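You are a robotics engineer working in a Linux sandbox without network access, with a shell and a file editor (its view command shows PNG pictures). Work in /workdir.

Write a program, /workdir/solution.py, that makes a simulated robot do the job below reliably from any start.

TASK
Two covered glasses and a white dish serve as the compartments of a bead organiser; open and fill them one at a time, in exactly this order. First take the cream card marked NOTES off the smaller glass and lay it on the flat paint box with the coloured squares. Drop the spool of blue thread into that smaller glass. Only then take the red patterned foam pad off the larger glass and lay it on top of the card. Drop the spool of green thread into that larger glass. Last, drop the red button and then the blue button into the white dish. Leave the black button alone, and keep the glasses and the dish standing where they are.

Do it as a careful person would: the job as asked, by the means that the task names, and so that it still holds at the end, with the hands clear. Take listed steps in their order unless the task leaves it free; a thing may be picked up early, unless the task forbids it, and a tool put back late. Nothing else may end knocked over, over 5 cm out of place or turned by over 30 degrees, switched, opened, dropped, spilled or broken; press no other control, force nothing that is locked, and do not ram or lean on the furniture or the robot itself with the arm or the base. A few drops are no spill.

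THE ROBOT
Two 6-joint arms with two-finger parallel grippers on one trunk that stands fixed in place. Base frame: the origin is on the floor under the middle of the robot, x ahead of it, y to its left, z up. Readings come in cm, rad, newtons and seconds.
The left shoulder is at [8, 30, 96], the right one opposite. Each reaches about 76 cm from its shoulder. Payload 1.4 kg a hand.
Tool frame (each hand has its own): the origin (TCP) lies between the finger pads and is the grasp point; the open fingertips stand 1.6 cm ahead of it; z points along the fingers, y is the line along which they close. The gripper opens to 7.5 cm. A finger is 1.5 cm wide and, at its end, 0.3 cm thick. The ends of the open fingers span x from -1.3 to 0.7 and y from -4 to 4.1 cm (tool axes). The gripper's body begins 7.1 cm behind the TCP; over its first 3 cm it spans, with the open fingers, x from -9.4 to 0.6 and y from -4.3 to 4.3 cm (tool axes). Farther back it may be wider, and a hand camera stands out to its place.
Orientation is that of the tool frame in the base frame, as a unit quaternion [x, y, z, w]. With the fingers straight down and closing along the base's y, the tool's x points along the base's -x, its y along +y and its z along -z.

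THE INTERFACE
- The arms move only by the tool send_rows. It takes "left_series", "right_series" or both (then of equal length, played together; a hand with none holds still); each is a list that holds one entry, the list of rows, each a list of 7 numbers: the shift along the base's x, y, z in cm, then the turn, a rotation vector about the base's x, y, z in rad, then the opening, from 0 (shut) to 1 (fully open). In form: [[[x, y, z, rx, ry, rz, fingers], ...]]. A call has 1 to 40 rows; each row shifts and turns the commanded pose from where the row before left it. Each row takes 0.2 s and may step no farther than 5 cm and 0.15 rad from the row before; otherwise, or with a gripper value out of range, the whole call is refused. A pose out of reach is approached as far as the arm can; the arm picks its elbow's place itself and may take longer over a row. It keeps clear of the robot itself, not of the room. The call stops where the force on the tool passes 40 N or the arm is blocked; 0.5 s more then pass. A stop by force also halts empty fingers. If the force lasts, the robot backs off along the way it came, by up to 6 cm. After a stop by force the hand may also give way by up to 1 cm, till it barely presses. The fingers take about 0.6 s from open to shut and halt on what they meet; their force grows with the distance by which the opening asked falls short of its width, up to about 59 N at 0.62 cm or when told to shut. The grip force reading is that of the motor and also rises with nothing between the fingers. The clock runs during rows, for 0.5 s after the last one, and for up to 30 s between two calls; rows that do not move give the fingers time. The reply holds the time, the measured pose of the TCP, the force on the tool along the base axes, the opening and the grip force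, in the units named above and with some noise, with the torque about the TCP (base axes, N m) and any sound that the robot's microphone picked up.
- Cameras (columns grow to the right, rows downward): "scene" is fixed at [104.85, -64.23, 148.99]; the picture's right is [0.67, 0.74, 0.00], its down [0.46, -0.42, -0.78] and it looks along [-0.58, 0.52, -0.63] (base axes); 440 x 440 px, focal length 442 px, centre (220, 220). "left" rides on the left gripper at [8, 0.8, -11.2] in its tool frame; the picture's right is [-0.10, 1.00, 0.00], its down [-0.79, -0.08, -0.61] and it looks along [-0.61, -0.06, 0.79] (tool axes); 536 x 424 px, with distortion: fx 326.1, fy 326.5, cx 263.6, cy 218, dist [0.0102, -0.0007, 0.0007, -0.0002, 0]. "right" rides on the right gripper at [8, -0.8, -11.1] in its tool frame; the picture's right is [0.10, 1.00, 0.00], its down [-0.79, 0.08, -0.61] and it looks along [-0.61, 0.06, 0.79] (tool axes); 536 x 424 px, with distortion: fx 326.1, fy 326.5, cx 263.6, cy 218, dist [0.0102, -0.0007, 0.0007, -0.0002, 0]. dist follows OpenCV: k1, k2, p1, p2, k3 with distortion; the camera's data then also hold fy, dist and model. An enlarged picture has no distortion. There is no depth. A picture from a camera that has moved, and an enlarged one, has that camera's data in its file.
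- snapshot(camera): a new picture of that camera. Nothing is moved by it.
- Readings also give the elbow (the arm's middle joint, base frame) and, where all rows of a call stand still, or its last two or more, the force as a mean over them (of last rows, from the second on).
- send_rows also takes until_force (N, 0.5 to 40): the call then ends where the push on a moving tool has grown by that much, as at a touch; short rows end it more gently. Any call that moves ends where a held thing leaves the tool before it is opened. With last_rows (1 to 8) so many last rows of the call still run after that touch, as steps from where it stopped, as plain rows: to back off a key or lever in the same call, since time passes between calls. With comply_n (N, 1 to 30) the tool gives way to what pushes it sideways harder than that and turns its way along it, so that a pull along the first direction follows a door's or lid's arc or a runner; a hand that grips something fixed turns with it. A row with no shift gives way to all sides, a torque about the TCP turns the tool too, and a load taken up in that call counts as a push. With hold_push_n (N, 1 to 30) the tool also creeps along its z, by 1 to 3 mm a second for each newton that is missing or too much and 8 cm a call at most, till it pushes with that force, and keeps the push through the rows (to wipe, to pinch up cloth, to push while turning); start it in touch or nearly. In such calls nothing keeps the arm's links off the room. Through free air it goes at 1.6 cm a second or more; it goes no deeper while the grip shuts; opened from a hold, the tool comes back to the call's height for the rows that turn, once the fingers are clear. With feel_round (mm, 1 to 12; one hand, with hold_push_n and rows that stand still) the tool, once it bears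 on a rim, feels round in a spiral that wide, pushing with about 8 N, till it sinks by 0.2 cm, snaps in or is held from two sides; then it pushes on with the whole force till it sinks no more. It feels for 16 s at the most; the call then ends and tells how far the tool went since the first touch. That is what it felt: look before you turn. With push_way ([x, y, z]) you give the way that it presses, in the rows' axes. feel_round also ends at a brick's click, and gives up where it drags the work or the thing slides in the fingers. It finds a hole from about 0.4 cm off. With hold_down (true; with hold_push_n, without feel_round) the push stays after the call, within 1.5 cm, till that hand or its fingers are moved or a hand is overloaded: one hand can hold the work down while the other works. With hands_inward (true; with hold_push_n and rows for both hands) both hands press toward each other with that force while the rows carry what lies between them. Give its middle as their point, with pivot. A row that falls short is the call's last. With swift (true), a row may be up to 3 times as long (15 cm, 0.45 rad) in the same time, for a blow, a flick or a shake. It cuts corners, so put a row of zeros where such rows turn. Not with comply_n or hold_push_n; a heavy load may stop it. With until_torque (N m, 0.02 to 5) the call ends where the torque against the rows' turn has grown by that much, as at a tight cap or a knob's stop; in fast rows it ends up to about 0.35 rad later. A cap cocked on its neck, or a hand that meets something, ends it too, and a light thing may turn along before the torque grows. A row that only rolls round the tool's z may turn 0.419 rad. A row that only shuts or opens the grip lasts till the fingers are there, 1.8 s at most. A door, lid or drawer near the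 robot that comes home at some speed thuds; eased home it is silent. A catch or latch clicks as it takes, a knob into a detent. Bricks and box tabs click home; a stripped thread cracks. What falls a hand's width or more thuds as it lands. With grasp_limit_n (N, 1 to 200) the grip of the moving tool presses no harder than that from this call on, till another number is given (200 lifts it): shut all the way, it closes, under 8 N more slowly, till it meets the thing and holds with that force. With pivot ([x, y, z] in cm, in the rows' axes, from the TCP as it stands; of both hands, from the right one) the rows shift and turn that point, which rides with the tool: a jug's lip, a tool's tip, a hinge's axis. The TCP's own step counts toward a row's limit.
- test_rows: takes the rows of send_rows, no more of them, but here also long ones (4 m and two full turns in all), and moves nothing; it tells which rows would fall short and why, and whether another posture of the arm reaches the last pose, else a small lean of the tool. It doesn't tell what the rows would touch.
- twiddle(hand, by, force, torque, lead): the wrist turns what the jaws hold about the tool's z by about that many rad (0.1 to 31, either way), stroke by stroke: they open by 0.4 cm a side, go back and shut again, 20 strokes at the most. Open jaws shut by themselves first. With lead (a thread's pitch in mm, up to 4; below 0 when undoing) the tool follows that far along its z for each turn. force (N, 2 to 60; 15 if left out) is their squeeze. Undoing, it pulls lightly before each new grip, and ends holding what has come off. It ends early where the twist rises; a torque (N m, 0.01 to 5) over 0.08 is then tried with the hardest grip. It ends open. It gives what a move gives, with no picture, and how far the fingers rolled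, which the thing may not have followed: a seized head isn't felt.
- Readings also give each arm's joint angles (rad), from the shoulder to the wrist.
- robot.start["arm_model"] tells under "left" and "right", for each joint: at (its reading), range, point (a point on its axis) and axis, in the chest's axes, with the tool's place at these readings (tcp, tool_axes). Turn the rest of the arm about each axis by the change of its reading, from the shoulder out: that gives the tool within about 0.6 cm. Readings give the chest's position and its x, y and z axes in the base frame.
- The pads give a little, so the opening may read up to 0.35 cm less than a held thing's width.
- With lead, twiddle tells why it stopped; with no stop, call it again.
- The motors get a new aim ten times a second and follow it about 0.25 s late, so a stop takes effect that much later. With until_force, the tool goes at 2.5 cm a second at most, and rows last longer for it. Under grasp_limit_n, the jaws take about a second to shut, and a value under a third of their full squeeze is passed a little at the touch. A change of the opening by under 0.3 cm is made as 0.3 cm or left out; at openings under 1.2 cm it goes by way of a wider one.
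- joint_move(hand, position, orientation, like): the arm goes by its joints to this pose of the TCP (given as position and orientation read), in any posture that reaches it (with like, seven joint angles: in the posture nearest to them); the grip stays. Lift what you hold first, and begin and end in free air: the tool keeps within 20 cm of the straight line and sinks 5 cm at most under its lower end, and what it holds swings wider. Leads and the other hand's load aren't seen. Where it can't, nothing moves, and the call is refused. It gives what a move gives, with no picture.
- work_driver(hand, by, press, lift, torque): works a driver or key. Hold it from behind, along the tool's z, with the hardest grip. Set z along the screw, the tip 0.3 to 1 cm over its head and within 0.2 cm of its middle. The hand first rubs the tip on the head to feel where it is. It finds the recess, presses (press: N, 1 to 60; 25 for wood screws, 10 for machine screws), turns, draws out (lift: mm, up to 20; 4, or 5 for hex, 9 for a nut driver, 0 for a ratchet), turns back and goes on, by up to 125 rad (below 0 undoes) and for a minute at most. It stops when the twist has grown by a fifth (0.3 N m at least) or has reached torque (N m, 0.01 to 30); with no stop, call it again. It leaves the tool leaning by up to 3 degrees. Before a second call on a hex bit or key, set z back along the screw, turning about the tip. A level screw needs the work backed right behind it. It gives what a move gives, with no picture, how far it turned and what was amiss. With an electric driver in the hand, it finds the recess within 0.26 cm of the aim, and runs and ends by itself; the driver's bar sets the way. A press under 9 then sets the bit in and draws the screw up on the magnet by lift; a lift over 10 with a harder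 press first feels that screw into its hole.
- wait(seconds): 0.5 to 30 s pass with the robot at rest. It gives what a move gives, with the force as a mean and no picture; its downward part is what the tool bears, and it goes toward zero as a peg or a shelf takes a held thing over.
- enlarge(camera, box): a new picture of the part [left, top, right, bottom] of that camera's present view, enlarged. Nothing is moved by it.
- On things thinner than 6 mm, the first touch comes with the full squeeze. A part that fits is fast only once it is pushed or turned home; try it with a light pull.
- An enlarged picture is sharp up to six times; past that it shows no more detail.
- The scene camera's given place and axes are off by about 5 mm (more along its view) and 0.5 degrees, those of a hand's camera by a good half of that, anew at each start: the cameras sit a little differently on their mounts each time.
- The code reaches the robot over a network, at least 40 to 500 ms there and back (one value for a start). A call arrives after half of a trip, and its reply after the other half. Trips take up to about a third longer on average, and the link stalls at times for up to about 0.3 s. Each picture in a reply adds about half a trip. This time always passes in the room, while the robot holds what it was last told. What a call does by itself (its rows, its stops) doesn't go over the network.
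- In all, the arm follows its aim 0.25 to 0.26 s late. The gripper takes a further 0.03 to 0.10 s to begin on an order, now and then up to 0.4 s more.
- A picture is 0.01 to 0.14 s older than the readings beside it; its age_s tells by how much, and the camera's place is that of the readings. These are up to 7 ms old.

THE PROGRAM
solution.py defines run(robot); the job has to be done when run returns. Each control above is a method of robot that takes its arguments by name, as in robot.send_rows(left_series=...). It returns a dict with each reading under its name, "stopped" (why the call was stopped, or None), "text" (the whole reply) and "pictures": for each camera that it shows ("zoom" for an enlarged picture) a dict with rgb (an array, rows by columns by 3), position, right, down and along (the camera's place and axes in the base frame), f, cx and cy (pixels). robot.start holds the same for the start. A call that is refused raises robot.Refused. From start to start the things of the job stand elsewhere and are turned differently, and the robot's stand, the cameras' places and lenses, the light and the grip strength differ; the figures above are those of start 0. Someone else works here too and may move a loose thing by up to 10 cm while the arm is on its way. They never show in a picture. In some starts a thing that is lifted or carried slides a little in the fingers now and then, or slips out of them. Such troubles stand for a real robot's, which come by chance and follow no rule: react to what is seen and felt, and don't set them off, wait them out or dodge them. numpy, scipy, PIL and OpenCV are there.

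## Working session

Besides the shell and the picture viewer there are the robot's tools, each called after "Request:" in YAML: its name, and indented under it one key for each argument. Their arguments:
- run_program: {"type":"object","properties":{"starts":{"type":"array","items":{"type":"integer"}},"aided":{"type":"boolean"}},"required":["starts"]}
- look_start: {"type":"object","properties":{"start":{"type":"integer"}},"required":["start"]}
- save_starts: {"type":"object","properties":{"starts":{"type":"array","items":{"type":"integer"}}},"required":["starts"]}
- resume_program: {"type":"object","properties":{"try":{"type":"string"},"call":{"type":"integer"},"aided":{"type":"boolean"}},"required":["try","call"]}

Start 0 reads:
t: 0.0
left_position: [39.31, 30.14, 88.76]
left_orientation: [-0.001, 1.0, -0.002, -0.009]
left_ft_force: [0.0, 0.9, 0.0]
left_moment: [-0.01, -0.03, -0.03]
left_finger_gap: 7.5
left_finger_force: 0.1
left_joint angles: [-0.005, 0.466, 0.0, 1.621, 1.072, 1.567, -0.005]
left_elbow: [19.9, 30.11, 119.6]
right_position: [30.77, -30.0, 88.41]
right_orientation: [-0.004, 1.0, -0.003, 0.004]
right_ft_force: [0.1, 0.8, 0.2]
right_moment: [0.02, -0.03, 0.03]
right_finger_gap: 7.5
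right_finger_force: 0.1
right_joint angles: [0.003, 0.14, 0.0, 2.065, 0.929, 1.576, -0.005]
right_elbow: [11.7, -30.0, 122.11]
chest position: [0.0, 0.0, 96.0]
chest axes: [[1.0, 0.0, 0.0], [0.0, 1.0, 0.0], [0.0, 0.0, 1.0]]
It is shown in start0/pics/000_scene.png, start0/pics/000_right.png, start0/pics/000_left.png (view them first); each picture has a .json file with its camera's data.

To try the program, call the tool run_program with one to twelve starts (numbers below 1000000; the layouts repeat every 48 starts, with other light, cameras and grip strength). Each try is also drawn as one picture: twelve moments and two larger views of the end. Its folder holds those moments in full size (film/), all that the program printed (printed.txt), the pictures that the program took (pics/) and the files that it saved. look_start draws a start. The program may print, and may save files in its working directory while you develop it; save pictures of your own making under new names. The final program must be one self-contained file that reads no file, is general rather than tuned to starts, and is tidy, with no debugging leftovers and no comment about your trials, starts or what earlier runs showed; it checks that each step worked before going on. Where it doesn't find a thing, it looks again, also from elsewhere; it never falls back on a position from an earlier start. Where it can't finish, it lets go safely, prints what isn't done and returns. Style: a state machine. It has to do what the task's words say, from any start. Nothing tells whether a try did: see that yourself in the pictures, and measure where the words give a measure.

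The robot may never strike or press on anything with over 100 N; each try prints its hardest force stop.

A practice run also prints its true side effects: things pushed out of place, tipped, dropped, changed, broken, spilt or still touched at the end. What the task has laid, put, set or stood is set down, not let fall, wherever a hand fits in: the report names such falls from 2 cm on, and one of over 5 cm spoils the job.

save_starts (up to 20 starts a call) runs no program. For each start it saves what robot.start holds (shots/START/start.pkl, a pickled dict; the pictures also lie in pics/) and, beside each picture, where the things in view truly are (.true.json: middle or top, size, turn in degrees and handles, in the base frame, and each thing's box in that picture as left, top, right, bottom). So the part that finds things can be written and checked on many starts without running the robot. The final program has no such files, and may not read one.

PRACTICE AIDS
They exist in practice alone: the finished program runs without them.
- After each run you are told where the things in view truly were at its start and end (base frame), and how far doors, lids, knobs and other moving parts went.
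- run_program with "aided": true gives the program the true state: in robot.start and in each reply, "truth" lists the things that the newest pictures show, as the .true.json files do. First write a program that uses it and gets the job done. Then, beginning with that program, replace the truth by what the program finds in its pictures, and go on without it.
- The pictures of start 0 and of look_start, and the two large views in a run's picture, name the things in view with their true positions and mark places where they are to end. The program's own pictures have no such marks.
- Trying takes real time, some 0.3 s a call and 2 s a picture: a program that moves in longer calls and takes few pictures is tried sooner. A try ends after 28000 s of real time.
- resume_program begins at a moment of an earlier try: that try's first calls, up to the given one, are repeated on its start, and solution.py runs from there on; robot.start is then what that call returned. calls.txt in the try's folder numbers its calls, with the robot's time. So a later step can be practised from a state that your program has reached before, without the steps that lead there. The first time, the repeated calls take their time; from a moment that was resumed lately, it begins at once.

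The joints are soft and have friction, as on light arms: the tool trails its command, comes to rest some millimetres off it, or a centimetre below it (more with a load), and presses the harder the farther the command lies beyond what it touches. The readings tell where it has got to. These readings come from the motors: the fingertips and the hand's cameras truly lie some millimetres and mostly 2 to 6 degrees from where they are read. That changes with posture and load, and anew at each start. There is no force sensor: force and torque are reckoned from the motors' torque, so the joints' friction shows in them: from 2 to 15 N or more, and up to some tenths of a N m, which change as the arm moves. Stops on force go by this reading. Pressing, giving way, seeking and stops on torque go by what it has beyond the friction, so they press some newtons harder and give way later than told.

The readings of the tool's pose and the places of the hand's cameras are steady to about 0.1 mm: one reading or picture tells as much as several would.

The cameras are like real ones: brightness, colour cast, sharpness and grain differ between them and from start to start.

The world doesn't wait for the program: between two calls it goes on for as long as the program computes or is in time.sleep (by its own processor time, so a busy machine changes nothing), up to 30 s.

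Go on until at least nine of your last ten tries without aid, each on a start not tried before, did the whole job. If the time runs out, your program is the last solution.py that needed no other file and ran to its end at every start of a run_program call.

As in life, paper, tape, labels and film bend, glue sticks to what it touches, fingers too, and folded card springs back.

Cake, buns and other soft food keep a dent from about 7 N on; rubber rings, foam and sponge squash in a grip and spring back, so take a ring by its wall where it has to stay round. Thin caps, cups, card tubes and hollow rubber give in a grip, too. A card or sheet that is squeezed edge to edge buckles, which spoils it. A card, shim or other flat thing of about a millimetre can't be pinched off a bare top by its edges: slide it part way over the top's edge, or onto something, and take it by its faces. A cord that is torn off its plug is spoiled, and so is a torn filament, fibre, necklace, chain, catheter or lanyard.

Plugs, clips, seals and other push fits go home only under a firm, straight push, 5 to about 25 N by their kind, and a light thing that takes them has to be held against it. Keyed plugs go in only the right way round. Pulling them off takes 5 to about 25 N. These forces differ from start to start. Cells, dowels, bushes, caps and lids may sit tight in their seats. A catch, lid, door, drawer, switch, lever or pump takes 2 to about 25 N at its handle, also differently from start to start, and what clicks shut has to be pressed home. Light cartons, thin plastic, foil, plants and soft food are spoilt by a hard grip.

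```bash
cd /workdir && ls -laR . | head -50 && cat start0/pics/*.json; nproc; python3 -c "import cv2, scipy, numpy; print(cv2.__version__, scipy.__version__, numpy.__version__)"; python3 --version
```

```text
.:
total 16
drwxr-xr-x  4 agent agent 4096 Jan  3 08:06 .
drwxr-xr-x 22 root  root  4096 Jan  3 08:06 ..
drwxr-xr-x  2 agent agent 4096 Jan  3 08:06 pics
drwxr-xr-x  3 agent agent 4096 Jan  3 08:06 start0

./pics:
total 8
drwxr-xr-x 2 agent agent 4096 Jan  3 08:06 .
drwxr-xr-x 4 agent agent 4096 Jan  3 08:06 ..

./start0:
total 12
drwxr-xr-x 3 agent agent 4096 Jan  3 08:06 .
drwxr-xr-x 4 agent agent 4096 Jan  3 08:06 ..
drwxr-xr-x 2 agent agent 4096 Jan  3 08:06 pics

./start0/pics:
total 864
drwxr-xr-x 2 agent agent   4096 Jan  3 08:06 .
drwxr-xr-x 3 agent agent   4096 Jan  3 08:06 ..
-rw-r--r-- 1 agent agent    277 Jan  1  1970 000_left.json
-rw-r--r-- 1 agent agent 244651 Jan  1  1970 000_left.png
-rw-r--r-- 1 agent agent    274 Jan  1  1970 000_right.json
-rw-r--r-- 1 agent agent 303225 Jan  1  1970 000_right.png
-rw-r--r-- 1 agent agent    195 Jan  1  1970 000_scene.json
-rw-r--r-- 1 agent agent 307632 Jan  1  1970 000_scene.png
{"position": [31.43, 31.02, 100.03], "right": [0.0966, 0.9953, -0.0046], "down": [0.7971, -0.0746, 0.5993], "along": [0.5961, -0.0615, -0.8005], "f": 326.1, "cx": 263.6, "cy": 218.0, "fy": 326.5, "dist": [0.0102, -0.0007, 0.0007, -0.0002, 0], "model": "radial", "age_s": 0.024}{"position": [22.71, -30.83, 99.44], "right": [-0.1058, 0.9943, -0.006], "down": [0.7803, 0.0868, 0.6195], "along": [0.6164, 0.0608, -0.785], "f": 326.1, "cx": 263.6, "cy": 218.0, "fy": 326.5, "dist": [0.0102, -0.0007, 0.0007, -0.0002, 0], "model": "radial", "age_s": 0.049}{"position": [104.85, -64.23, 148.99], "right": [0.673, 0.7396, 0.0], "down": [0.4649, -0.423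, -0.7777], "along": [-0.5752, 0.5234, -0.6286], "f": 441.9, "cx": 220.0, "cy": 220.0, "age_s": 0.068}2
4.12.0 1.16.1 2.3.5
Python 3.13.15
```

View /workdir/start0/pics/000_scene.png

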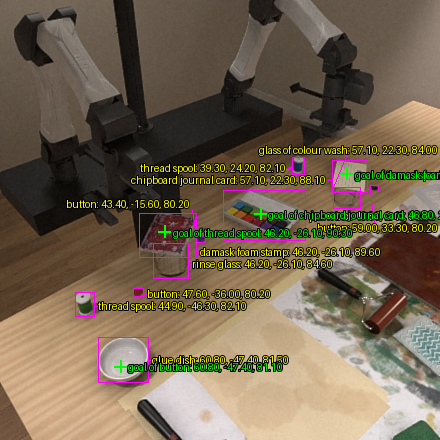

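View /workdir/start0/pics/000_right.png

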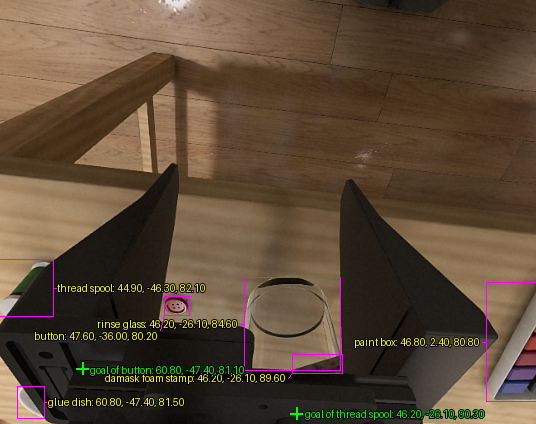

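View /workdir/start0/pics/000_left.png

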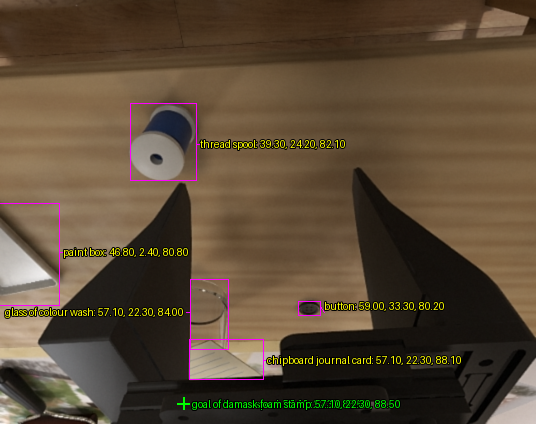

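Request:
save_starts:
  starts: [0,1,2,3,4,5,6,7,8,9,10,11,12,13,14,15,16,17,18,19]

```text
shots/0: start.pkl, pics/000_scene.true.json, pics/000_right.true.json, pics/000_left.true.json
shots/1: start.pkl, pics/000_scene.true.json, pics/000_right.true.json, pics/000_left.true.json
shots/2: start.pkl, pics/000_scene.true.json, pics/000_right.true.json, pics/000_left.true.json
shots/3: start.pkl, pics/000_scene.true.json, pics/000_right.true.json, pics/000_left.true.json
shots/4: start.pkl, pics/000_scene.true.json, pics/000_right.true.json, pics/000_left.true.json
shots/5: start.pkl, pics/000_scene.true.json, pics/000_right.true.json, pics/000_left.true.json
shots/6: start.pkl, pics/000_scene.true.json, pics/000_right.true.json, pics/000_left.true.json
shots/7: start.pkl, pics/000_scene.true.json, pics/000_right.true.json, pics/000_left.true.json
shots/8: start.pkl, pics/000_scene.true.json, pics/000_right.true.json, pics/000_left.true.json
shots/9: start.pkl, pics/000_scene.true.json, pics/000_right.true.json, pics/000_left.true.json
shots/10: start.pkl, pics/000_scene.true.json, pics/000_right.true.json, pics/000_left.true.json
shots/11: start.pkl, pics/000_scene.true.json, pics/000_right.true.json, pics/000_left.true.json
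shots/12: start.pkl, pics/000_scene.true.json, pics/000_right.true.json, pics/000_left.true.json
shots/13: start.pkl, pics/000_scene.true.json, pics/000_right.true.json, pics/000_left.true.json
shots/14: start.pkl, pics/000_scene.true.json, pics/000_right.true.json, pics/000_left.true.json
shots/15: start.pkl, pics/000_scene.true.json, pics/000_right.true.json, pics/000_left.true.json
shots/16: start.pkl, pics/000_scene.true.json, pics/000_right.true.json, pics/000_left.true.json
shots/17: start.pkl, pics/000_scene.true.json, pics/000_right.true.json, pics/000_left.true.json
shots/18: start.pkl, pics/000_scene.true.json, pics/000_right.true.json, pics/000_left.true.json
shots/19: start.pkl, pics/000_scene.true.json, pics/000_right.true.json, pics/000_left.true.json
```

```bash
cd /workdir && ls -R shots | head -40; cat shots/0/pics/*scene.true.json
```

```text
shots:
0
1
10
11
12
13
14
15
16
17
18
19
2
3
4
5
6
7
8
9

shots/0:
pics
start.pkl

shots/0/pics:
000_left.json
000_left.png
000_left.true.json
000_right.json
000_right.png
000_right.true.json
000_scene.json
000_scene.png
000_scene.true.json

shots/1:
pics
start.pkl
{"time_s": 0.0, "things": [{"name": "chipboard journal card", "centre": [57.1, 22.3, 88.1], "size": [12.7, 7.6, 0.2], "yaw": -59.0, "tilt": 0, "foot_top_z": [88.0, 88.2], "box": [332, 160, 367, 192]}, {"name": "paint box", "centre": [46.8, 2.4, 80.8], "size": [16.5, 13.4, 1.6], "yaw": 12.0, "tilt": 0, "foot_top_z": [80.0, 81.6], "box": [223, 190, 305, 240]}, {"name": "thread spool", "centre": [39.3, 24.2, 82.1], "size": [2.8, 2.8, 4.3], "yaw": -42.0, "tilt": 0, "foot_top_z": [80.0, 84.3], "box": [292, 157, 304, 174]}, {"name": "glass of colour wash", "centre": [57.1, 22.3, 84.0], "size": [7.0, 6.8, 8.0], "yaw": -149.0, "tilt": 0, "foot_top_z": [80.0, 88.0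], "box": [333, 187, 360, 208]}, {"name": "damask foam stamp", "centre": [46.2, -26.1, 89.6], "size": [8.8, 11.7, 0.8], "yaw": -143.0, "tilt": 0, "foot_top_z": [89.2, 90.0], "box": [139, 213, 196, 257]}, {"name": "thread spool", "centre": [44.9, -46.3, 82.1], "size": [2.8, 2.8, 4.3], "yaw": 5.0, "tilt": 0, "foot_top_z": [80.0, 84.3], "box": [75, 292, 94, 316]}, {"name": "rinse glass", "centre": [46.2, -26.1, 84.6], "size": [8.0, 7.8, 9.2], "yaw": -143.0, "tilt": 0, "foot_top_z": [80.0, 89.2], "box": [153, 243, 188, 278]}, {"name": "button", "centre": [47.6, -36.0, 80.2], "size": [2.2, 2.1, 0.4], "yaw": -168.0, "tilt": 0, "foot_top_z": [80.0, 80.4], "box": [133, 288, 143, 296]}, {"name": "glue dish", "centre": [60.8, -47.4, 81.5], "size": [8.5, 8.3, 3.0], "yaw": -99.0, "tilt": 0, "foot_top_z": [80.0, 83.0], "box": [98, 337, 148, 382]}, {"name": "button", "centre": [43.4, -15.6, 80.2], "size": [2.2, 2.1, 0.4], "yaw": -30.0, "tilt": 0, "foot_top_z": [80.0, 80.4], "box": [196, 236, 205, 242]}, {"name": "button", "centre": [59.0, 33.3, 80.2], "size": [2.2, 2.1, 0.4], "yaw": -90.0, "tilt": 0, "foot_top_z": [80.0, 80.4], "box": [370, 185, 378, 191]}]}
```

Request:
save_starts:
  starts: [20,21,22,23,24,25,26,27,28,29,30,31,32,33,34,35,36,37,38,39]

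```text
shots/20: start.pkl, pics/000_scene.true.json, pics/000_right.true.json, pics/000_left.true.json
shots/21: start.pkl, pics/000_scene.true.json, pics/000_right.true.json, pics/000_left.true.json
shots/22: start.pkl, pics/000_scene.true.json, pics/000_right.true.json, pics/000_left.true.json
shots/23: start.pkl, pics/000_scene.true.json, pics/000_right.true.json, pics/000_left.true.json
shots/24: start.pkl, pics/000_scene.true.json, pics/000_right.true.json, pics/000_left.true.json
shots/25: start.pkl, pics/000_scene.true.json, pics/000_right.true.json, pics/000_left.true.json
shots/26: start.pkl, pics/000_scene.true.json, pics/000_right.true.json, pics/000_left.true.json
shots/27: start.pkl, pics/000_scene.true.json, pics/000_right.true.json, pics/000_left.true.json
shots/28: start.pkl, pics/000_scene.true.json, pics/000_right.true.json, pics/000_left.true.json
start 29: the simulator could not run this start; take another
shots/30: start.pkl, pics/000_scene.true.json, pics/000_right.true.json, pics/000_left.true.json
shots/31: start.pkl, pics/000_scene.true.json, pics/000_right.true.json, pics/000_left.true.json
shots/32: start.pkl, pics/000_scene.true.json, pics/000_right.true.json, pics/000_left.true.json
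shots/33: start.pkl, pics/000_scene.true.json, pics/000_right.true.json, pics/000_left.true.json
shots/34: start.pkl, pics/000_scene.true.json, pics/000_right.true.json, pics/000_left.true.json
shots/35: start.pkl, pics/000_scene.true.json, pics/000_right.true.json, pics/000_left.true.json
shots/36: start.pkl, pics/000_scene.true.json, pics/000_right.true.json, pics/000_left.true.json
shots/37: start.pkl, pics/000_scene.true.json, pics/000_right.true.json, pics/000_left.true.json
shots/38: start.pkl, pics/000_scene.true.json, pics/000_right.true.json, pics/000_left.true.json
shots/39: start.pkl, pics/000_scene.true.json, pics/000_right.true.json, pics/000_left.true.json
```

```bash
cd /workdir && python3 -c "
import pickle
d=pickle.load(open('shots/0/start.pkl','rb'))
for k,v in d.items():
    if k=='pictures':
        for c,p in v.items():
            print(c,{a:(b if a!='rgb' else b.shape) for a,b in p.items()})
    else: print(k,':',v)
"
python3 -c "
from PIL import Image
import numpy as np
ims=[Image.open(f'shots/{i}/pics/000_scene.png') for i in range(12)]
W=Image.new('RGB',(440*4,440*3))
for i,im in enumerate(ims): W.paste(im,(440*(i%4),440*(i//4)))
W.save('pics/m0.png')
Image.open('shots/0/pics/000_scene.png').resize((1320,1320),Image.LANCZOS).save('pics/s0.png')
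"
```

```text
stopped : None
text : t: 0.0
left_position: [39.31, 30.14, 88.76]
left_orientation: [-0.001, 1.0, -0.002, -0.009]
left_ft_force: [0.0, 0.9, 0.0]
left_moment: [-0.01, -0.03, -0.03]
left_finger_gap: 7.5
left_finger_force: 0.1
left_joint angles: [-0.005, 0.466, 0.0, 1.621, 1.072, 1.567, -0.005]
left_elbow: [19.9, 30.11, 119.6]
right_position: [30.77, -30.0, 88.41]
right_orientation: [-0.004, 1.0, -0.003, 0.004]
right_ft_force: [0.1, 0.8, 0.2]
right_moment: [0.02, -0.03, 0.03]
right_finger_gap: 7.5
right_finger_force: 0.1
right_joint angles: [0.003, 0.14, 0.0, 2.065, 0.929, 1.576, -0.005]
right_elbow: [11.7, -30.0, 122.11]
chest position: [0.0, 0.0, 96.0]
chest axes: [[1.0, 0.0, 0.0], [0.0, 1.0, 0.0], [0.0, 0.0, 1.0]]
t : 0.0
left_position : [39.31, 30.14, 88.76]
left_orientation : [-0.001, 1.0, -0.002, -0.009]
left_ft_force : [0.0, 0.9, 0.0]
left_moment : [-0.01, -0.03, -0.03]
left_finger_gap : 7.5
left_finger_force : 0.1
left_joint angles : [-0.005, 0.466, 0.0, 1.621, 1.072, 1.567, -0.005]
left_elbow : [19.9, 30.11, 119.6]
right_position : [30.77, -30.0, 88.41]
right_orientation : [-0.004, 1.0, -0.003, 0.004]
right_ft_force : [0.1, 0.8, 0.2]
right_moment : [0.02, -0.03, 0.03]
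right_finger_gap : 7.5
right_finger_force : 0.1
right_joint angles : [0.003, 0.14, 0.0, 2.065, 0.929, 1.576, -0.005]
right_elbow : [11.7, -30.0, 122.11]
chest position : [0.0, 0.0, 96.0]
chest axes : [[1.0, 0.0, 0.0], [0.0, 1.0, 0.0], [0.0, 0.0, 1.0]]
scene {'position': array([104.85, -64.23, 148.99]), 'right': array([0.673 , 0.7396, 0.    ]), 'down': array([ 0.4649, -0.423 , -0.7777]), 'along': array([-0.5752,  0.5234, -0.6286]), 'f': 441.9, 'cx': 220.0, 'cy': 220.0, 'age_s': 0.068, 'rgb': (440, 440, 3)}
right {'position': array([ 22.71, -30.83,  99.44]), 'right': array([-0.1058,  0.9943, -0.006 ]), 'down': array([0.7803, 0.0868, 0.6195]), 'along': array([ 0.6164,  0.0608, -0.785 ]), 'f': 326.1, 'cx': 263.6, 'cy': 218.0, 'fy': 326.5, 'dist': array([ 0.0102, -0.0007,  0.0007, -0.0002,  0.    ]), 'model': 'radial', 'age_s': 0.049, 'rgb': (424, 536, 3)}
left {'position': array([ 31.43,  31.02, 100.03]), 'right': array([ 0.0966,  0.9953, -0.0046]), 'down': array([ 0.7971, -0.0746,  0.5993]), 'along': array([ 0.5961, -0.0615, -0.8005]), 'f': 326.1, 'cx': 263.6, 'cy': 218.0, 'fy': 326.5, 'dist': array([ 0.0102, -0.0007,  0.0007, -0.0002,  0.    ]), 'model': 'radial', 'age_s': 0.024, 'rgb': (424, 536, 3)}
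arm_model : {'left': {'at': [-0.00559, 0.466, 0.0, 1.62089, 1.07163, 1.56731, -0.00471], 'range': [[-2.58309, 3.01942], [-1.53589, 2.05949], [0.0, 0.0], [0.03491, 3.05433], [-1.53589, 1.53589], [0.03491, 3.10669], [-2.05949, 2.05949]], 'point': [[6.0, 30.0, -4.09], [8.0, 30.01, 0.0], [8.0, 30.01, 0.0], [19.86, 30.08, 23.59], [44.13, 30.21, 16.71], [47.96, 30.24, 9.25], [43.95, 30.2, 5.79]], 'axis': [[0.0, 0.0, -1.0], [-0.0056, 1.0, 0.0], [0.0, 0.0, 0.0], [-0.0056, 1.0, 0.0], [-0.0056, 1.0, 0.0], [0.9998, 0.0056, -0.0169], [0.0169, 0.0036, 0.9999]], 'slides': [False, False, False, False, False, False, False], 'tcp': [39.33, 30.15, -7.24], 'tool_axes': [[-0.9999, -0.0009, 0.0169], [-0.001, 1.0, -0.0036], [-0.0169, -0.0036, -0.9999]]}, 'right': {'at': [0.00419, 0.13893, 0.0, 2.06542, 0.92782, 1.57621, -0.00436], 'range': [[-2.58309, 3.01942], [-1.53589, 2.05949], [0.0, 0.0], [0.03491, 3.05433], [-1.53589, 1.53589], [0.03491, 3.10669], [-2.05949, 2.05949]], 'point': [[6.0, -30.0, -4.09], [8.0, -29.99, 0.0], [8.0, -29.99, 0.0], [11.66, -29.97, 26.15], [34.95, -29.87, 16.48], [38.97, -29.86, 9.11], [35.06, -29.9, 5.55]], 'axis': [[0.0, 0.0, 1.0], [-0.0042, 1.0, 0.0], [0.0, 0.0, 0.0], [-0.0042, 1.0, 0.0], [-0.0042, 1.0, 0.0], [-0.9999, -0.0042, -0.0095], [0.0095, -0.0053, -0.9999]], 'slides': [False, False, False, False, False, False, False], 'tcp': [30.78, -30.0, -7.59], 'tool_axes': [[-0.9999, -0.0086, -0.0094], [-0.0086, 0.9999, -0.0054], [0.0095, -0.0053, -0.9999]]}}
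```

View /workdir/pics/m0.png

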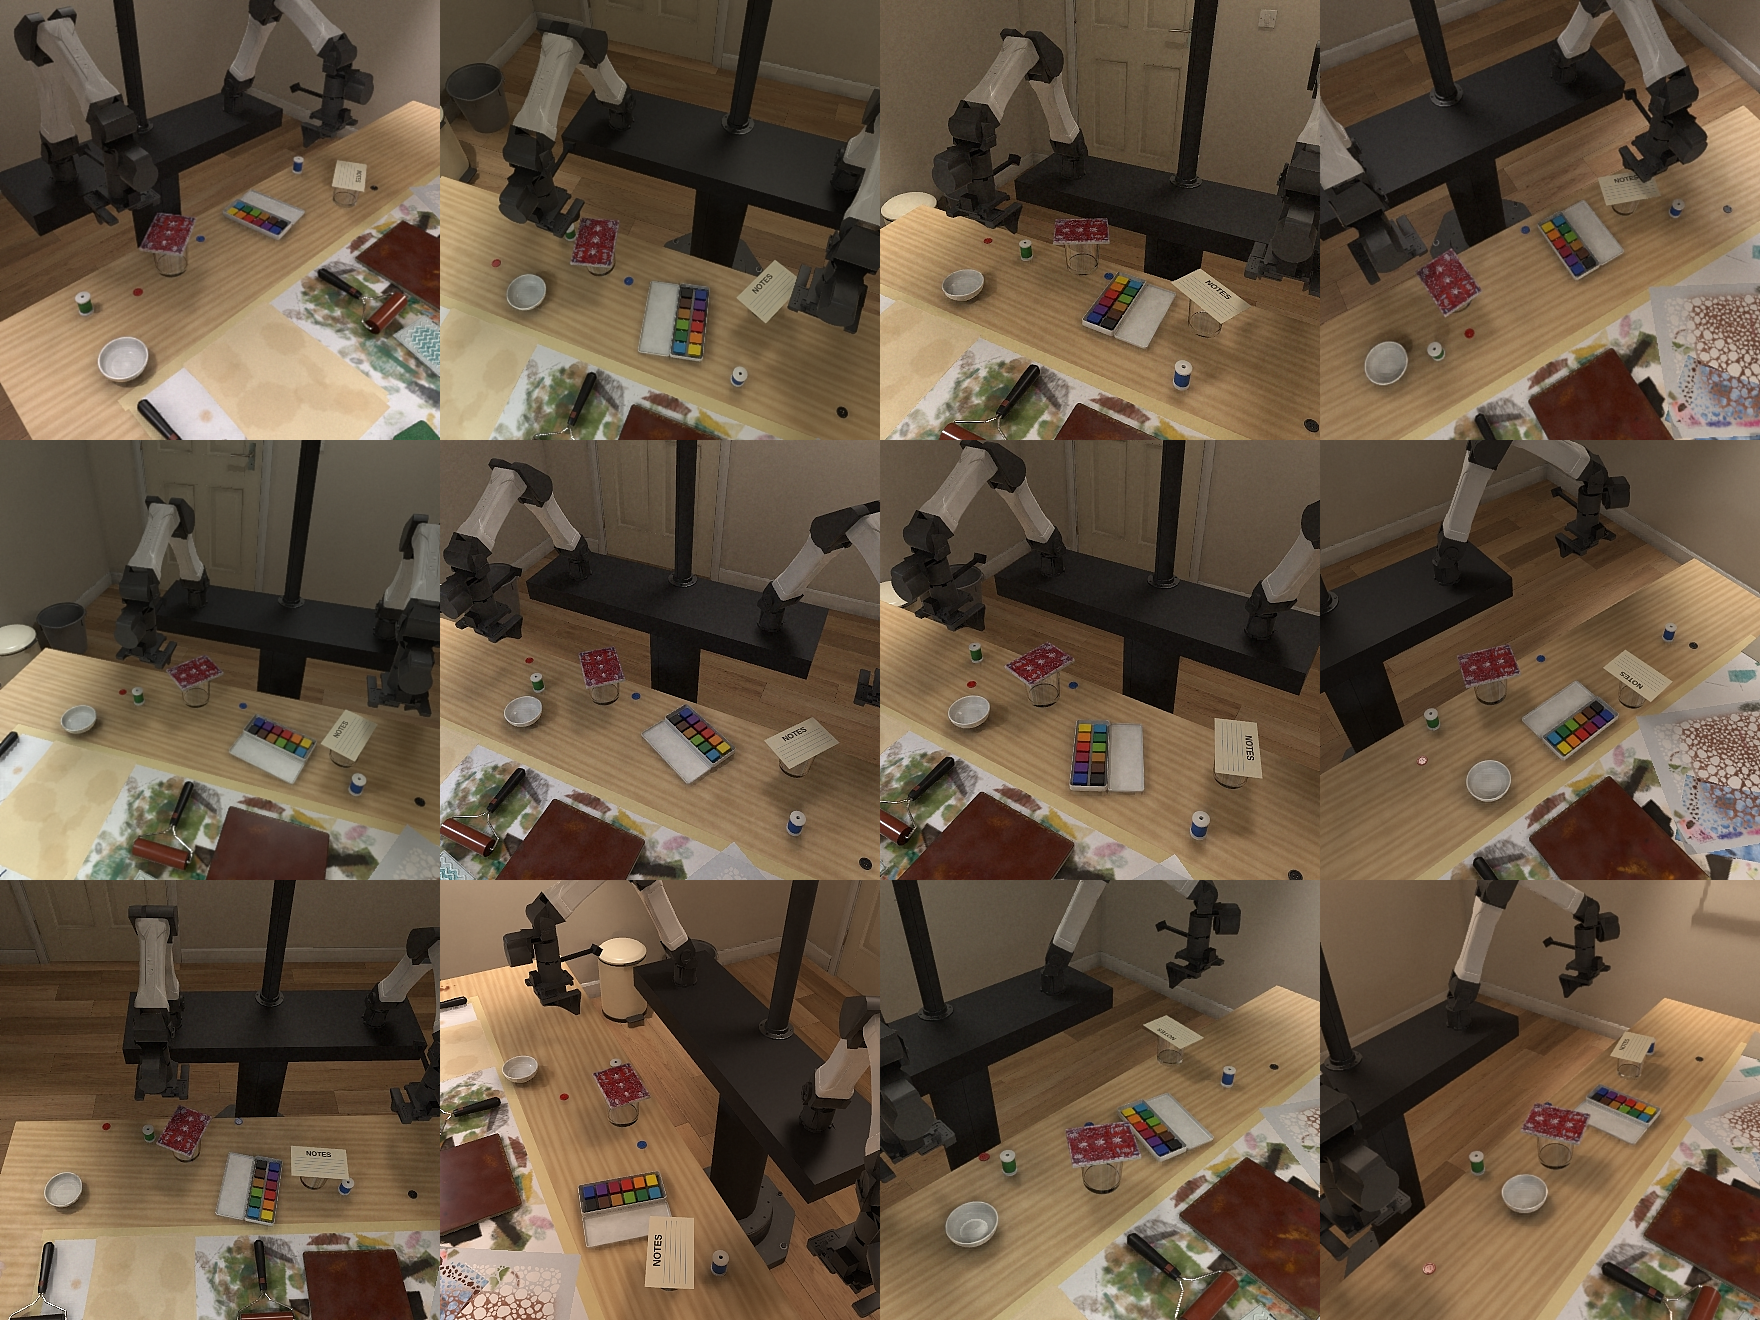

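View /workdir/pics/s0.png

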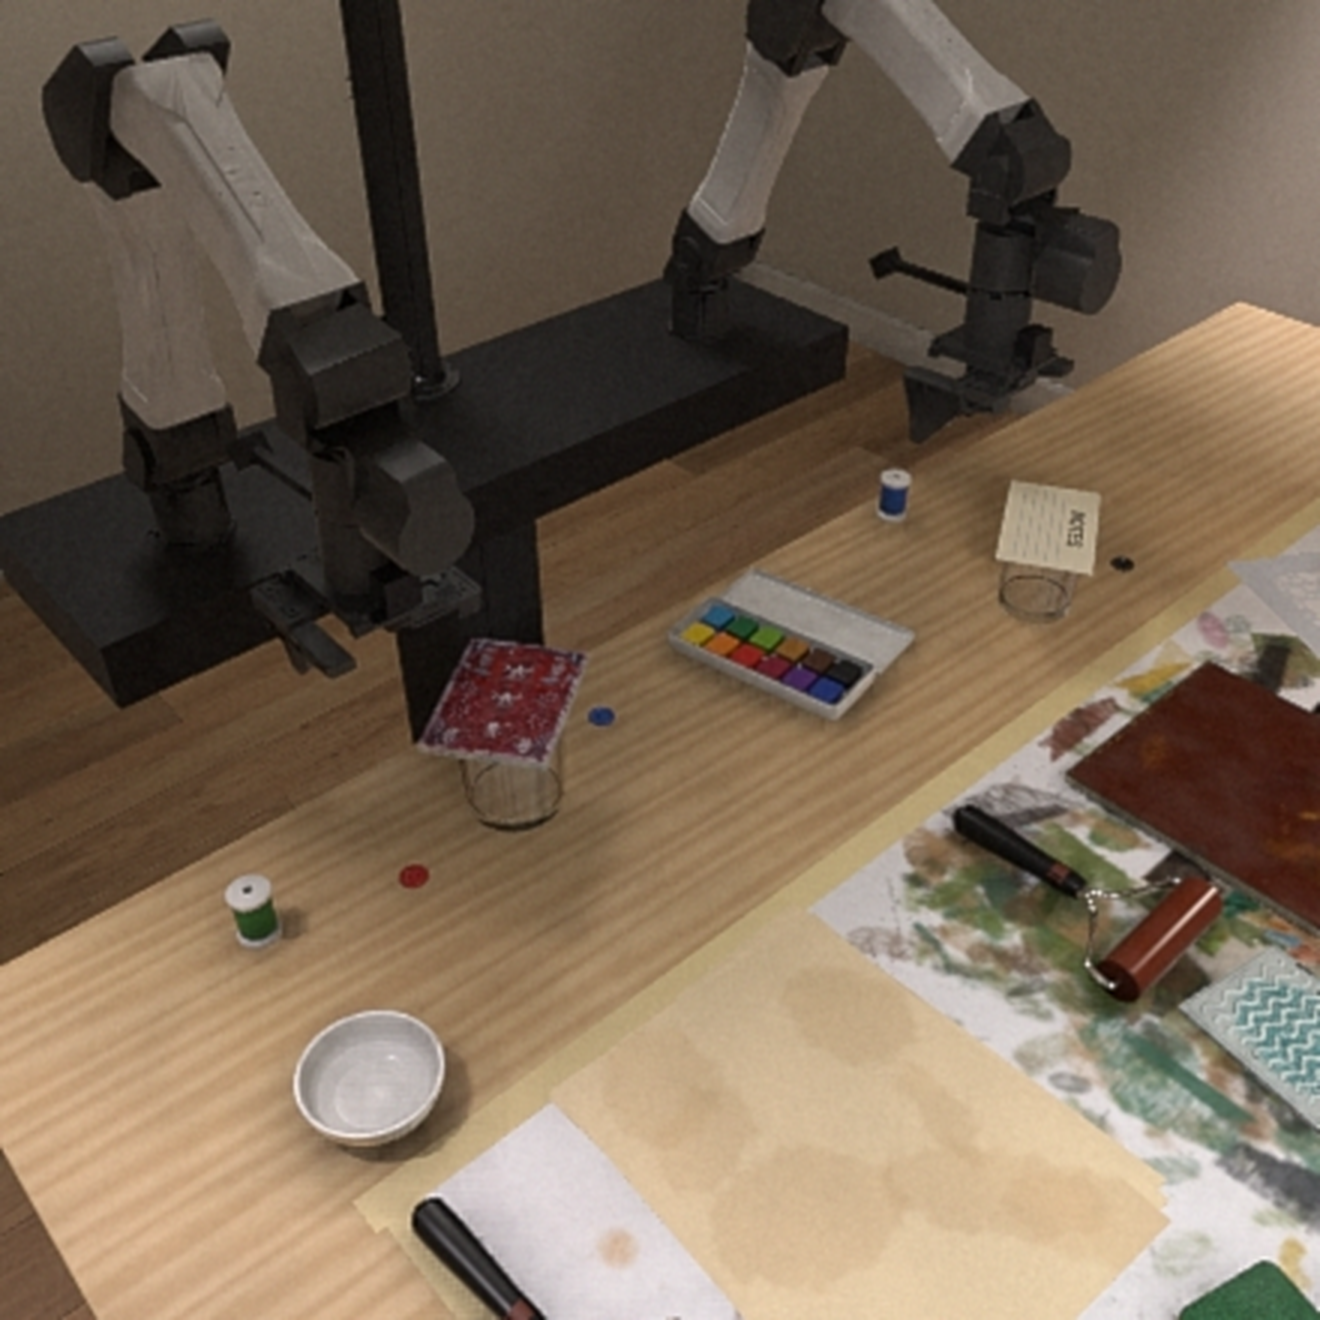

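Request:
save_starts:
  starts: [40,41,42,43,44,45,46,47,48,49,50,51,52,53,54,55,56,57,58,77]

```text
shots/40: start.pkl, pics/000_scene.true.json, pics/000_right.true.json, pics/000_left.true.json
shots/41: start.pkl, pics/000_scene.true.json, pics/000_right.true.json, pics/000_left.true.json
shots/42: start.pkl, pics/000_scene.true.json, pics/000_right.true.json, pics/000_left.true.json
shots/43: start.pkl, pics/000_scene.true.json, pics/000_right.true.json, pics/000_left.true.json
shots/44: start.pkl, pics/000_scene.true.json, pics/000_right.true.json, pics/000_left.true.json
shots/45: start.pkl, pics/000_scene.true.json, pics/000_right.true.json, pics/000_left.true.json
shots/46: start.pkl, pics/000_scene.true.json, pics/000_right.true.json, pics/000_left.true.json
shots/47: start.pkl, pics/000_scene.true.json, pics/000_right.true.json, pics/000_left.true.json
shots/48: start.pkl, pics/000_scene.true.json, pics/000_right.true.json, pics/000_left.true.json
shots/49: start.pkl, pics/000_scene.true.json, pics/000_right.true.json, pics/000_left.true.json
shots/50: start.pkl, pics/000_scene.true.json, pics/000_right.true.json, pics/000_left.true.json
shots/51: start.pkl, pics/000_scene.true.json, pics/000_right.true.json, pics/000_left.true.json
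shots/52: start.pkl, pics/000_scene.true.json, pics/000_right.true.json, pics/000_left.true.json
shots/53: start.pkl, pics/000_scene.true.json, pics/000_right.true.json, pics/000_left.true.json
shots/54: start.pkl, pics/000_scene.true.json, pics/000_right.true.json, pics/000_left.true.json
shots/55: start.pkl, pics/000_scene.true.json, pics/000_right.true.json, pics/000_left.true.json
shots/56: start.pkl, pics/000_scene.true.json, pics/000_right.true.json, pics/000_left.true.json
shots/57: start.pkl, pics/000_scene.true.json, pics/000_right.true.json, pics/000_left.true.json
shots/58: start.pkl, pics/000_scene.true.json, pics/000_right.true.json, pics/000_left.true.json
start 77: the simulator could not run this start; take another
```

```bash
cd /workdir && mkdir -p dev && cat > dev/tab.py <<'E'
import json,glob,os,pickle
import numpy as np
def things(s):
    out=[]
    for c in ('scene','left','right'):
        f=f'/workdir/shots/{s}/pics/000_{c}.true.json'
        for t in json.load(open(f))['things']:
            if not any(t['name']==o['name'] and t['centre']==o['centre'] for o in out): out.append(t)
    return out
if __name__=='__main__':
    S=sorted(int(x) for x in os.listdir('/workdir/shots'))
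    sizes={}
    for s in S:
        if not os.path.exists(f'/workdir/shots/{s}/start.pkl'): continue
        T=things(s)
        d=pickle.load(open(f'/workdir/shots/{s}/start.pkl','rb'))
        ab={'chipboard journal card':'card','paint box':'box','thread spool':'sp','damask foam stamp':'pad','button':'b','glue dish':'dish'}
        for t in T: sizes.setdefault(t['name'],set()).add((tuple(t['size']),tuple(t['foot_top_z'])))
        print(s,' '.join(f"{ab[t['name']]}({t['centre'][0]:.0f},{t['centre'][1]:.0f}"+(f",{t['yaw']:.0f})" if ab[t['name']] in('card','pad','box') else ')') for t in sorted(T,key=lambda t:(t['name'],t['centre'][1])) if t['name'] in ab), d['chest position'][2],np.round(d['left_position']),np.round(d['right_position']))
    for k,v in sizes.items(): print(k,sorted(v))
E
python3 dev/tab.py
```

```text
0 b(48,-36) b(43,-16) b(59,33) card(57,22,-59) pad(46,-26,-143) dish(61,-47) box(47,2,12) sp(45,-46) sp(39,24) 96.0 [39. 30. 89.] [ 31. -30.  88.]Traceback (most recent call last):
  File "/workdir/dev/tab.py", line 18, in <module>
    for t in T: sizes.setdefault(t['name'],set()).add((tuple(t['size']),tuple(t['foot_top_z'])))
                                                             ~^^^^^^^^
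KeyError: 'size'
```

```bash
cd /workdir && sed -i "s/for t in T: sizes.setdefault(t\['name'\],set()).add((tuple(t\['size'\]),tuple(t\['foot_top_z'\])))/for t in T: sizes.setdefault(t['name'],set()).add((tuple(t.get('size',[])),tuple(t.get('foot_top_z',[]))))/" dev/tab.py && sed -i "s/t\['centre'\]==o\['centre'\]/t.get('centre')==o.get('centre')/" dev/tab.py && python3 dev/tab.py
```

```text
0 b(48,-36) b(43,-16) b(59,33) card(57,22,-59) pad(46,-26,-143) dish(61,-47) box(47,2,12) sp(45,-46) sp(39,24) 96.0 [39. 30. 89.] [ 31. -30.  88.]
1 b(54,-42) b(48,-11) b(59,39) card(43,20,155) pad(46,-19,105) dish(59,-30) box(53,2,-168) sp(41,-29) sp(60,18) 96.0 [40. 30. 89.] [ 40. -30.  89.]
2 b(37,-37) b(36,-4) b(54,39) card(41,19,60) pad(35,-11,-151) dish(54,-29) box(43,4,-1) sp(38,-24) sp(56,19) 96.01 [31. 30. 88.] [ 39. -30.  88.]
3 b(54,-23) b(39,-1) b(59,44) card(45,23,70) pad(45,-22,96) dish(52,-40) box(47,9,1) sp(54,-31) sp(53,32) 95.98 [40. 30. 89.] [ 31. -30.  88.]
4 b(47,-37) b(43,-4) b(59,38) card(52,22,160) pad(44,-17,-130) dish(61,-41) box(54,6,-106) sp(49,-31) sp(60,25) 95.98 [40. 30. 89.] [ 40. -30.  88.]
5 b(41,-25) b(40,7) b(59,62) card(44,46,144) pad(43,-0,-49) dish(57,-13) box(48,24,-117) sp(48,-16) sp(58,50) 95.99 [25. 60. 88.] [ 40. -30.  88.]
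6 b(51,-22) b(39,-1) b(59,53) card(46,38,21) pad(46,-5,76) dish(59,-14) box(53,16,28) sp(43,-27) sp(60,37) 95.99 [29. 57. 89.] [ 40. -30.  88.]
7 b(46,-2) b(39,35) b(59,67) card(61,43,-174) pad(40,19,159) dish(59,6) box(57,29,92) sp(40,5) sp(53,64) 96.0 [19. 62. 89.] [ 40. -30.  88.]
8 b(38,-46) b(37,-12) b(59,28) card(54,5,84) pad(46,-25,65) dish(57,-53) box(56,-10,167) sp(42,-35) sp(57,12) 96.0 [39. 30. 89.] [ 31. -30.  88.]
9 b(50,-5) b(40,16) card(47,45,-118) pad(40,6,-1) dish(57,-16) box(49,30,-12) sp(36,-7) sp(39,48) 95.99 [22. 62. 89.] [ 40. -30.  88.]
10 b(42,-16) b(49,4) b(64,51) card(45,35,174) pad(62,-4,148) dish(56,-27) box(60,16,-14) sp(48,-15) sp(60,37) 95.99 [29. 57. 89.] [ 40. -30.  88.]
11 b(51,-26) b(64,61) card(52,44,101) pad(53,8,107) dish(55,-5) box(57,27,180) sp(43,-4) sp(51,56) 95.99 [23. 61. 89.] [ 40. -30.  88.]
12 b(42,-14) b(39,1) b(59,47) card(55,25,108) pad(57,-8,120) dish(54,-36) box(55,8,-14) sp(42,-9) sp(60,33) 96.01 [39. 30. 89.] [ 40. -30.  88.]
13 b(51,-30) b(65,-4) card(55,28,76) pad(50,-13,145) dish(63,-35) box(67,8,13) sp(64,-20) sp(67,33) 96.0 [33. 54. 88.] [ 40. -30.  88.]
14 b(53,-10) b(40,10) b(59,58) card(50,42,130) pad(54,8,-56) dish(55,-19) box(50,25,6) sp(44,-0) sp(56,55) 96.0 [24. 61. 88.] [ 40. -30.  88.]
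15 b(46,-22) b(41,17) b(59,66) card(54,32,122) pad(39,11,93) dish(56,-1) box(57,15,-85) sp(41,3) sp(54,64) 96.02 [24. 61. 89.] [ 40. -30.  88.]
16 b(42,-30) b(51,-0) card(56,27,8) pad(44,-10,-35) dish(60,-36) box(52,10,6) sp(58,-23) sp(61,38) 96.02 [39. 30. 89.] [ 40. -30.  88.]
17 b(50,-16) b(40,27) b(59,72) card(40,46,170) pad(44,10,171) dish(56,3) box(54,31,9) sp(51,-7) sp(60,53) 96.01 [21. 62. 89.] [ 40. -30.  88.]
18 b(38,-11) b(37,29) b(59,58) card(44,41,37) pad(48,-2,170) dish(48,-19) box(49,19,96) sp(59,-5) sp(55,45) 96.0 [24. 60. 89.] [ 40. -30.  88.]
19 b(39,-40) b(40,-19) b(59,37) card(53,16,-105) pad(41,-27,86) dish(60,-36) box(48,-0,23) sp(48,-34) sp(57,29) 95.99 [39. 30. 89.] [ 31. -30.  88.]
20 b(36,-44) b(35,-13) b(54,42) card(55,28,74) pad(42,-10,104) dish(48,-40) box(51,6,-100) sp(39,-38) sp(40,43) 96.01 [40. 30. 89.] [ 40. -30.  88.]
21 b(51,-28) b(45,-15) b(64,36) card(58,14,-98) pad(62,-16,-87) dish(60,-45) box(60,-0,-1) sp(45,-41) sp(52,22) 96.0 [40. 30. 88.] [ 40. -30.  88.]
22 b(43,-16) b(45,14) b(59,62) card(50,44,-160) pad(47,6,-35) dish(62,-2) box(48,25,-24) sp(48,-6) sp(48,53) 96.01 [23. 61. 88.] [ 40. -30.  88.]
23 b(42,-21) b(43,12) card(44,31,-95) pad(52,-11,-67) dish(53,-24) box(58,10,-125) sp(44,-12) sp(57,33) 96.0 [30. 56. 89.] [ 40. -30.  87.]
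24 b(58,-30) b(57,-9) b(64,42) card(49,27,161) pad(62,-22,1) dish(66,-37) box(49,9,61) sp(49,-27) sp(52,42) 96.0 [31. 30. 88.] [ 40. -30.  88.]
25 b(51,-48) b(50,4) b(69,38) card(52,14,-26) pad(67,-18,116) dish(65,-41) box(67,-1,-84) sp(48,-19) sp(66,32) 96.0 [40. 30. 89.] [ 40. -30.  88.]
26 b(45,-32) b(38,3) b(56,43) card(52,36,17) pad(44,-19,73) dish(56,-34) box(52,7,-13) sp(52,-20) sp(42,35) 96.0 [32. 55. 89.] [ 40. -30.  88.]
27 b(43,-25) b(51,-7) b(64,46) card(47,22,-168) pad(59,-12,-67) dish(58,-39) box(59,7,156) sp(47,-13) sp(51,36) 96.0 [40. 30. 89.] [ 40. -30.  88.]
28 b(33,-35) b(35,-4) b(54,41) card(50,21,121) pad(47,-17,54) dish(52,-33) box(46,3,174) sp(44,-34) sp(38,42) 95.99 [40. 30. 88.] [ 40. -30.  88.]
30 b(39,-14) b(37,-2) b(59,48) card(50,24,-111) pad(56,-7,-121) dish(60,-37) box(48,10,9) sp(47,-20) sp(39,44) 96.0 [40. 30. 88.] [ 40. -30.  88.]
31 b(45,7) b(45,21) b(59,72) card(43,43,-84) pad(62,18,58) dish(54,-6) box(55,34,-90) sp(41,15) sp(61,54) 95.99 [19. 63. 89.] [ 40. -30.  88.]
32 b(48,-24) b(40,24) card(42,48,-38) pad(49,3,126) dish(56,-10) box(52,18,92) sp(38,-14) sp(42,40) 96.01 [23. 61. 89.] [ 40. -30.  88.]
33 b(39,-16) b(38,15) b(59,59) card(60,40,168) pad(57,-2,-138) dish(50,-18) box(56,24,100) sp(43,-4) sp(51,61) 96.0 [25. 60. 88.] [ 40. -30.  89.]
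34 b(49,-32) b(44,-4) b(59,35) card(41,12,171) pad(50,-18,171) dish(52,-49) box(55,-1,-91) sp(48,-27) sp(53,34) 96.0 [40. 30. 89.] [ 39. -30.  88.]
35 b(57,-26) b(43,7) b(64,56) card(66,42,93) pad(47,-2,-51) dish(65,-27) box(58,18,56) sp(64,-14) sp(49,37) 96.0 [28. 58. 89.] [ 40. -30.  88.]
36 b(47,-32) b(45,-1) b(64,47) card(44,34,8) pad(61,-7,-17) dish(57,-26) box(53,12,178) sp(49,-11) sp(62,32) 95.99 [30. 56. 89.] [ 40. -30.  88.]
37 b(44,-12) b(36,43) card(54,58,140) pad(39,17,108) dish(50,-5) box(52,35,82) sp(56,9) sp(44,71) 95.99 [19. 63. 88.] [ 40. -30.  88.]
38 b(55,-34) b(49,0) b(64,38) card(52,23,-98) pad(49,-22,62) dish(66,-34) box(62,7,86) sp(44,-31) sp(67,23) 96.0 [40. 30. 89.] [ 40. -30.  89.]
39 b(42,-37) b(45,-7) card(44,14,-118) pad(64,-18,79) dish(58,-30) box(66,2,87) sp(49,-30) sp(53,31) 96.0 [40. 30. 89.] [ 40. -30.  88.]
40 b(38,-17) b(38,20) b(59,53) card(56,34,-72) pad(58,-8,-91) dish(47,-25) box(53,12,171) sp(40,-3) sp(46,32) 96.0 [28. 58. 89.] [ 40. -30.  88.]
41 b(38,-35) b(37,16) b(55,48) card(59,31,-142) pad(55,-5,57) dish(51,-20) box(49,13,-88) sp(38,-19) sp(42,31) 95.98 [40. 30. 88.] [ 40. -30.  88.]
42 b(48,-37) b(50,4) b(69,35) card(51,18,-127) pad(64,-26,94) dish(68,-40) box(55,-9,177) sp(50,-27) sp(66,38) 95.98 [40. 30. 88.] [ 40. -30.  88.]
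43 b(44,-2) b(44,7) b(64,60) card(51,47,155) pad(54,6,91) dish(64,-7) box(57,23,12) sp(45,-7) sp(49,56) 96.0 [23. 61. 88.] [ 39. -30.  88.]
44 b(32,-0) b(36,39) card(42,53,120) pad(42,0,80) dish(54,-6) box(49,34,-163) sp(37,13) sp(48,75) 95.99 [19. 63. 88.] [ 40. -30.  88.]
45 b(51,-41) b(42,6) b(64,36) card(64,26,136) pad(59,-18,-44) dish(66,-45) box(60,6,-47) sp(50,-26) sp(46,31) 96.01 [40. 30. 89.] [ 40. -30.  88.]
46 b(54,-44) b(46,-13) b(59,36) card(53,15,-24) pad(61,-21,-80) dish(55,-33) box(50,-1,88) sp(42,-33) sp(56,30) 95.99 [40. 30. 89.] [ 40. -30.  88.]
47 b(50,-27) b(45,22) b(64,59) card(54,51,-133) pad(58,8,53) dish(65,-8) box(56,24,180) sp(45,-18) sp(46,50) 95.98 [24. 61. 89.] [ 40. -30.  88.]
48 b(48,-36) b(43,-16) b(59,33) card(57,22,-59) pad(46,-26,-143) dish(61,-47) box(47,2,12) sp(45,-46) sp(39,24) 95.98 [39. 30. 89.] [ 31. -30.  88.]
49 b(54,-42) b(48,-11) card(43,20,155) pad(46,-19,105) dish(59,-30) box(53,2,-168) sp(41,-29) sp(60,18) 96.0 [40. 30. 89.] [ 40. -30.  89.]
50 b(37,-37) b(36,-4) b(54,39) card(41,19,60) pad(35,-11,-151) dish(54,-29) box(43,4,-1) sp(38,-24) sp(56,19) 96.01 [31. 30. 88.] [ 39. -30.  88.]
51 b(54,-23) b(39,-1) b(59,44) card(45,23,70) pad(45,-22,96) dish(52,-40) box(47,9,1) sp(54,-31) sp(53,32) 96.0 [40. 30. 89.] [ 31. -30.  88.]
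52 b(47,-37) b(43,-4) b(59,38) card(52,22,160) pad(44,-17,-130) dish(61,-41) box(54,6,-106) sp(49,-31) sp(60,25) 96.02 [40. 30. 89.] [ 40. -30.  88.]
53 b(41,-25) b(40,7) b(59,62) card(44,46,144) pad(43,-0,-49) dish(57,-13) box(48,24,-117) sp(48,-16) sp(58,50) 96.0 [25. 60. 89.] [ 40. -30.  89.]
54 b(51,-22) b(39,-1) b(59,53) card(46,38,21) pad(46,-5,76) dish(59,-14) box(53,16,28) sp(43,-27) sp(60,37) 96.01 [29. 57. 89.] [ 40. -30.  88.]
55 b(46,-2) b(39,35) b(59,67) card(61,43,-174) pad(40,19,159) dish(59,6) box(57,29,92) sp(40,5) sp(53,64) 96.0 [19. 62. 89.] [ 40. -30.  88.]
56 b(38,-46) b(37,-12) b(59,28) card(54,5,84) pad(46,-25,65) dish(57,-53) box(56,-10,167) sp(42,-35) sp(57,12) 96.01 [39. 30. 89.] [ 31. -30.  88.]
57 b(50,-5) b(40,16) card(47,45,-118) pad(40,6,-1) dish(57,-16) box(49,30,-12) sp(36,-7) sp(39,48) 95.99 [22. 62. 89.] [ 40. -30.  88.]
58 b(42,-16) b(49,4) card(45,35,174) pad(62,-4,148) dish(56,-27) box(60,16,-14) sp(48,-15) sp(60,37) 96.0 [29. 57. 89.] [ 40. -30.  88.]
chipboard journal card [((12.7, 7.6, 0.2), (88.0, 88.2))]
paint box [((16.5, 13.4, 1.6), (80.0, 81.6))]
thread spool [((2.8, 2.8, 4.3), (80.0, 84.3))]
glass of colour wash [((7.0, 6.8, 8.0), (80.0, 88.0))]
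damask foam stamp [((8.8, 11.7, 0.8), (89.2, 90.0))]
rinse glass [((8.0, 7.8, 9.2), (80.0, 89.2))]
button [((2.2, 2.1, 0.4), (80.0, 80.4))]
glue dish [((8.5, 8.3, 3.0), (80.0, 83.0))]
sienna brayer [((11.8, 16.4, 2.2), (80.0, 82.7))]
bottom tea-dyed page [((), ())]
spare black brayer [((11.8, 16.4, 2.2), (80.0, 82.7))]
middle tea-dyed page [((), ())]
top tea-dyed page [((), ())]
spare black brayer roller [((), ())]
```

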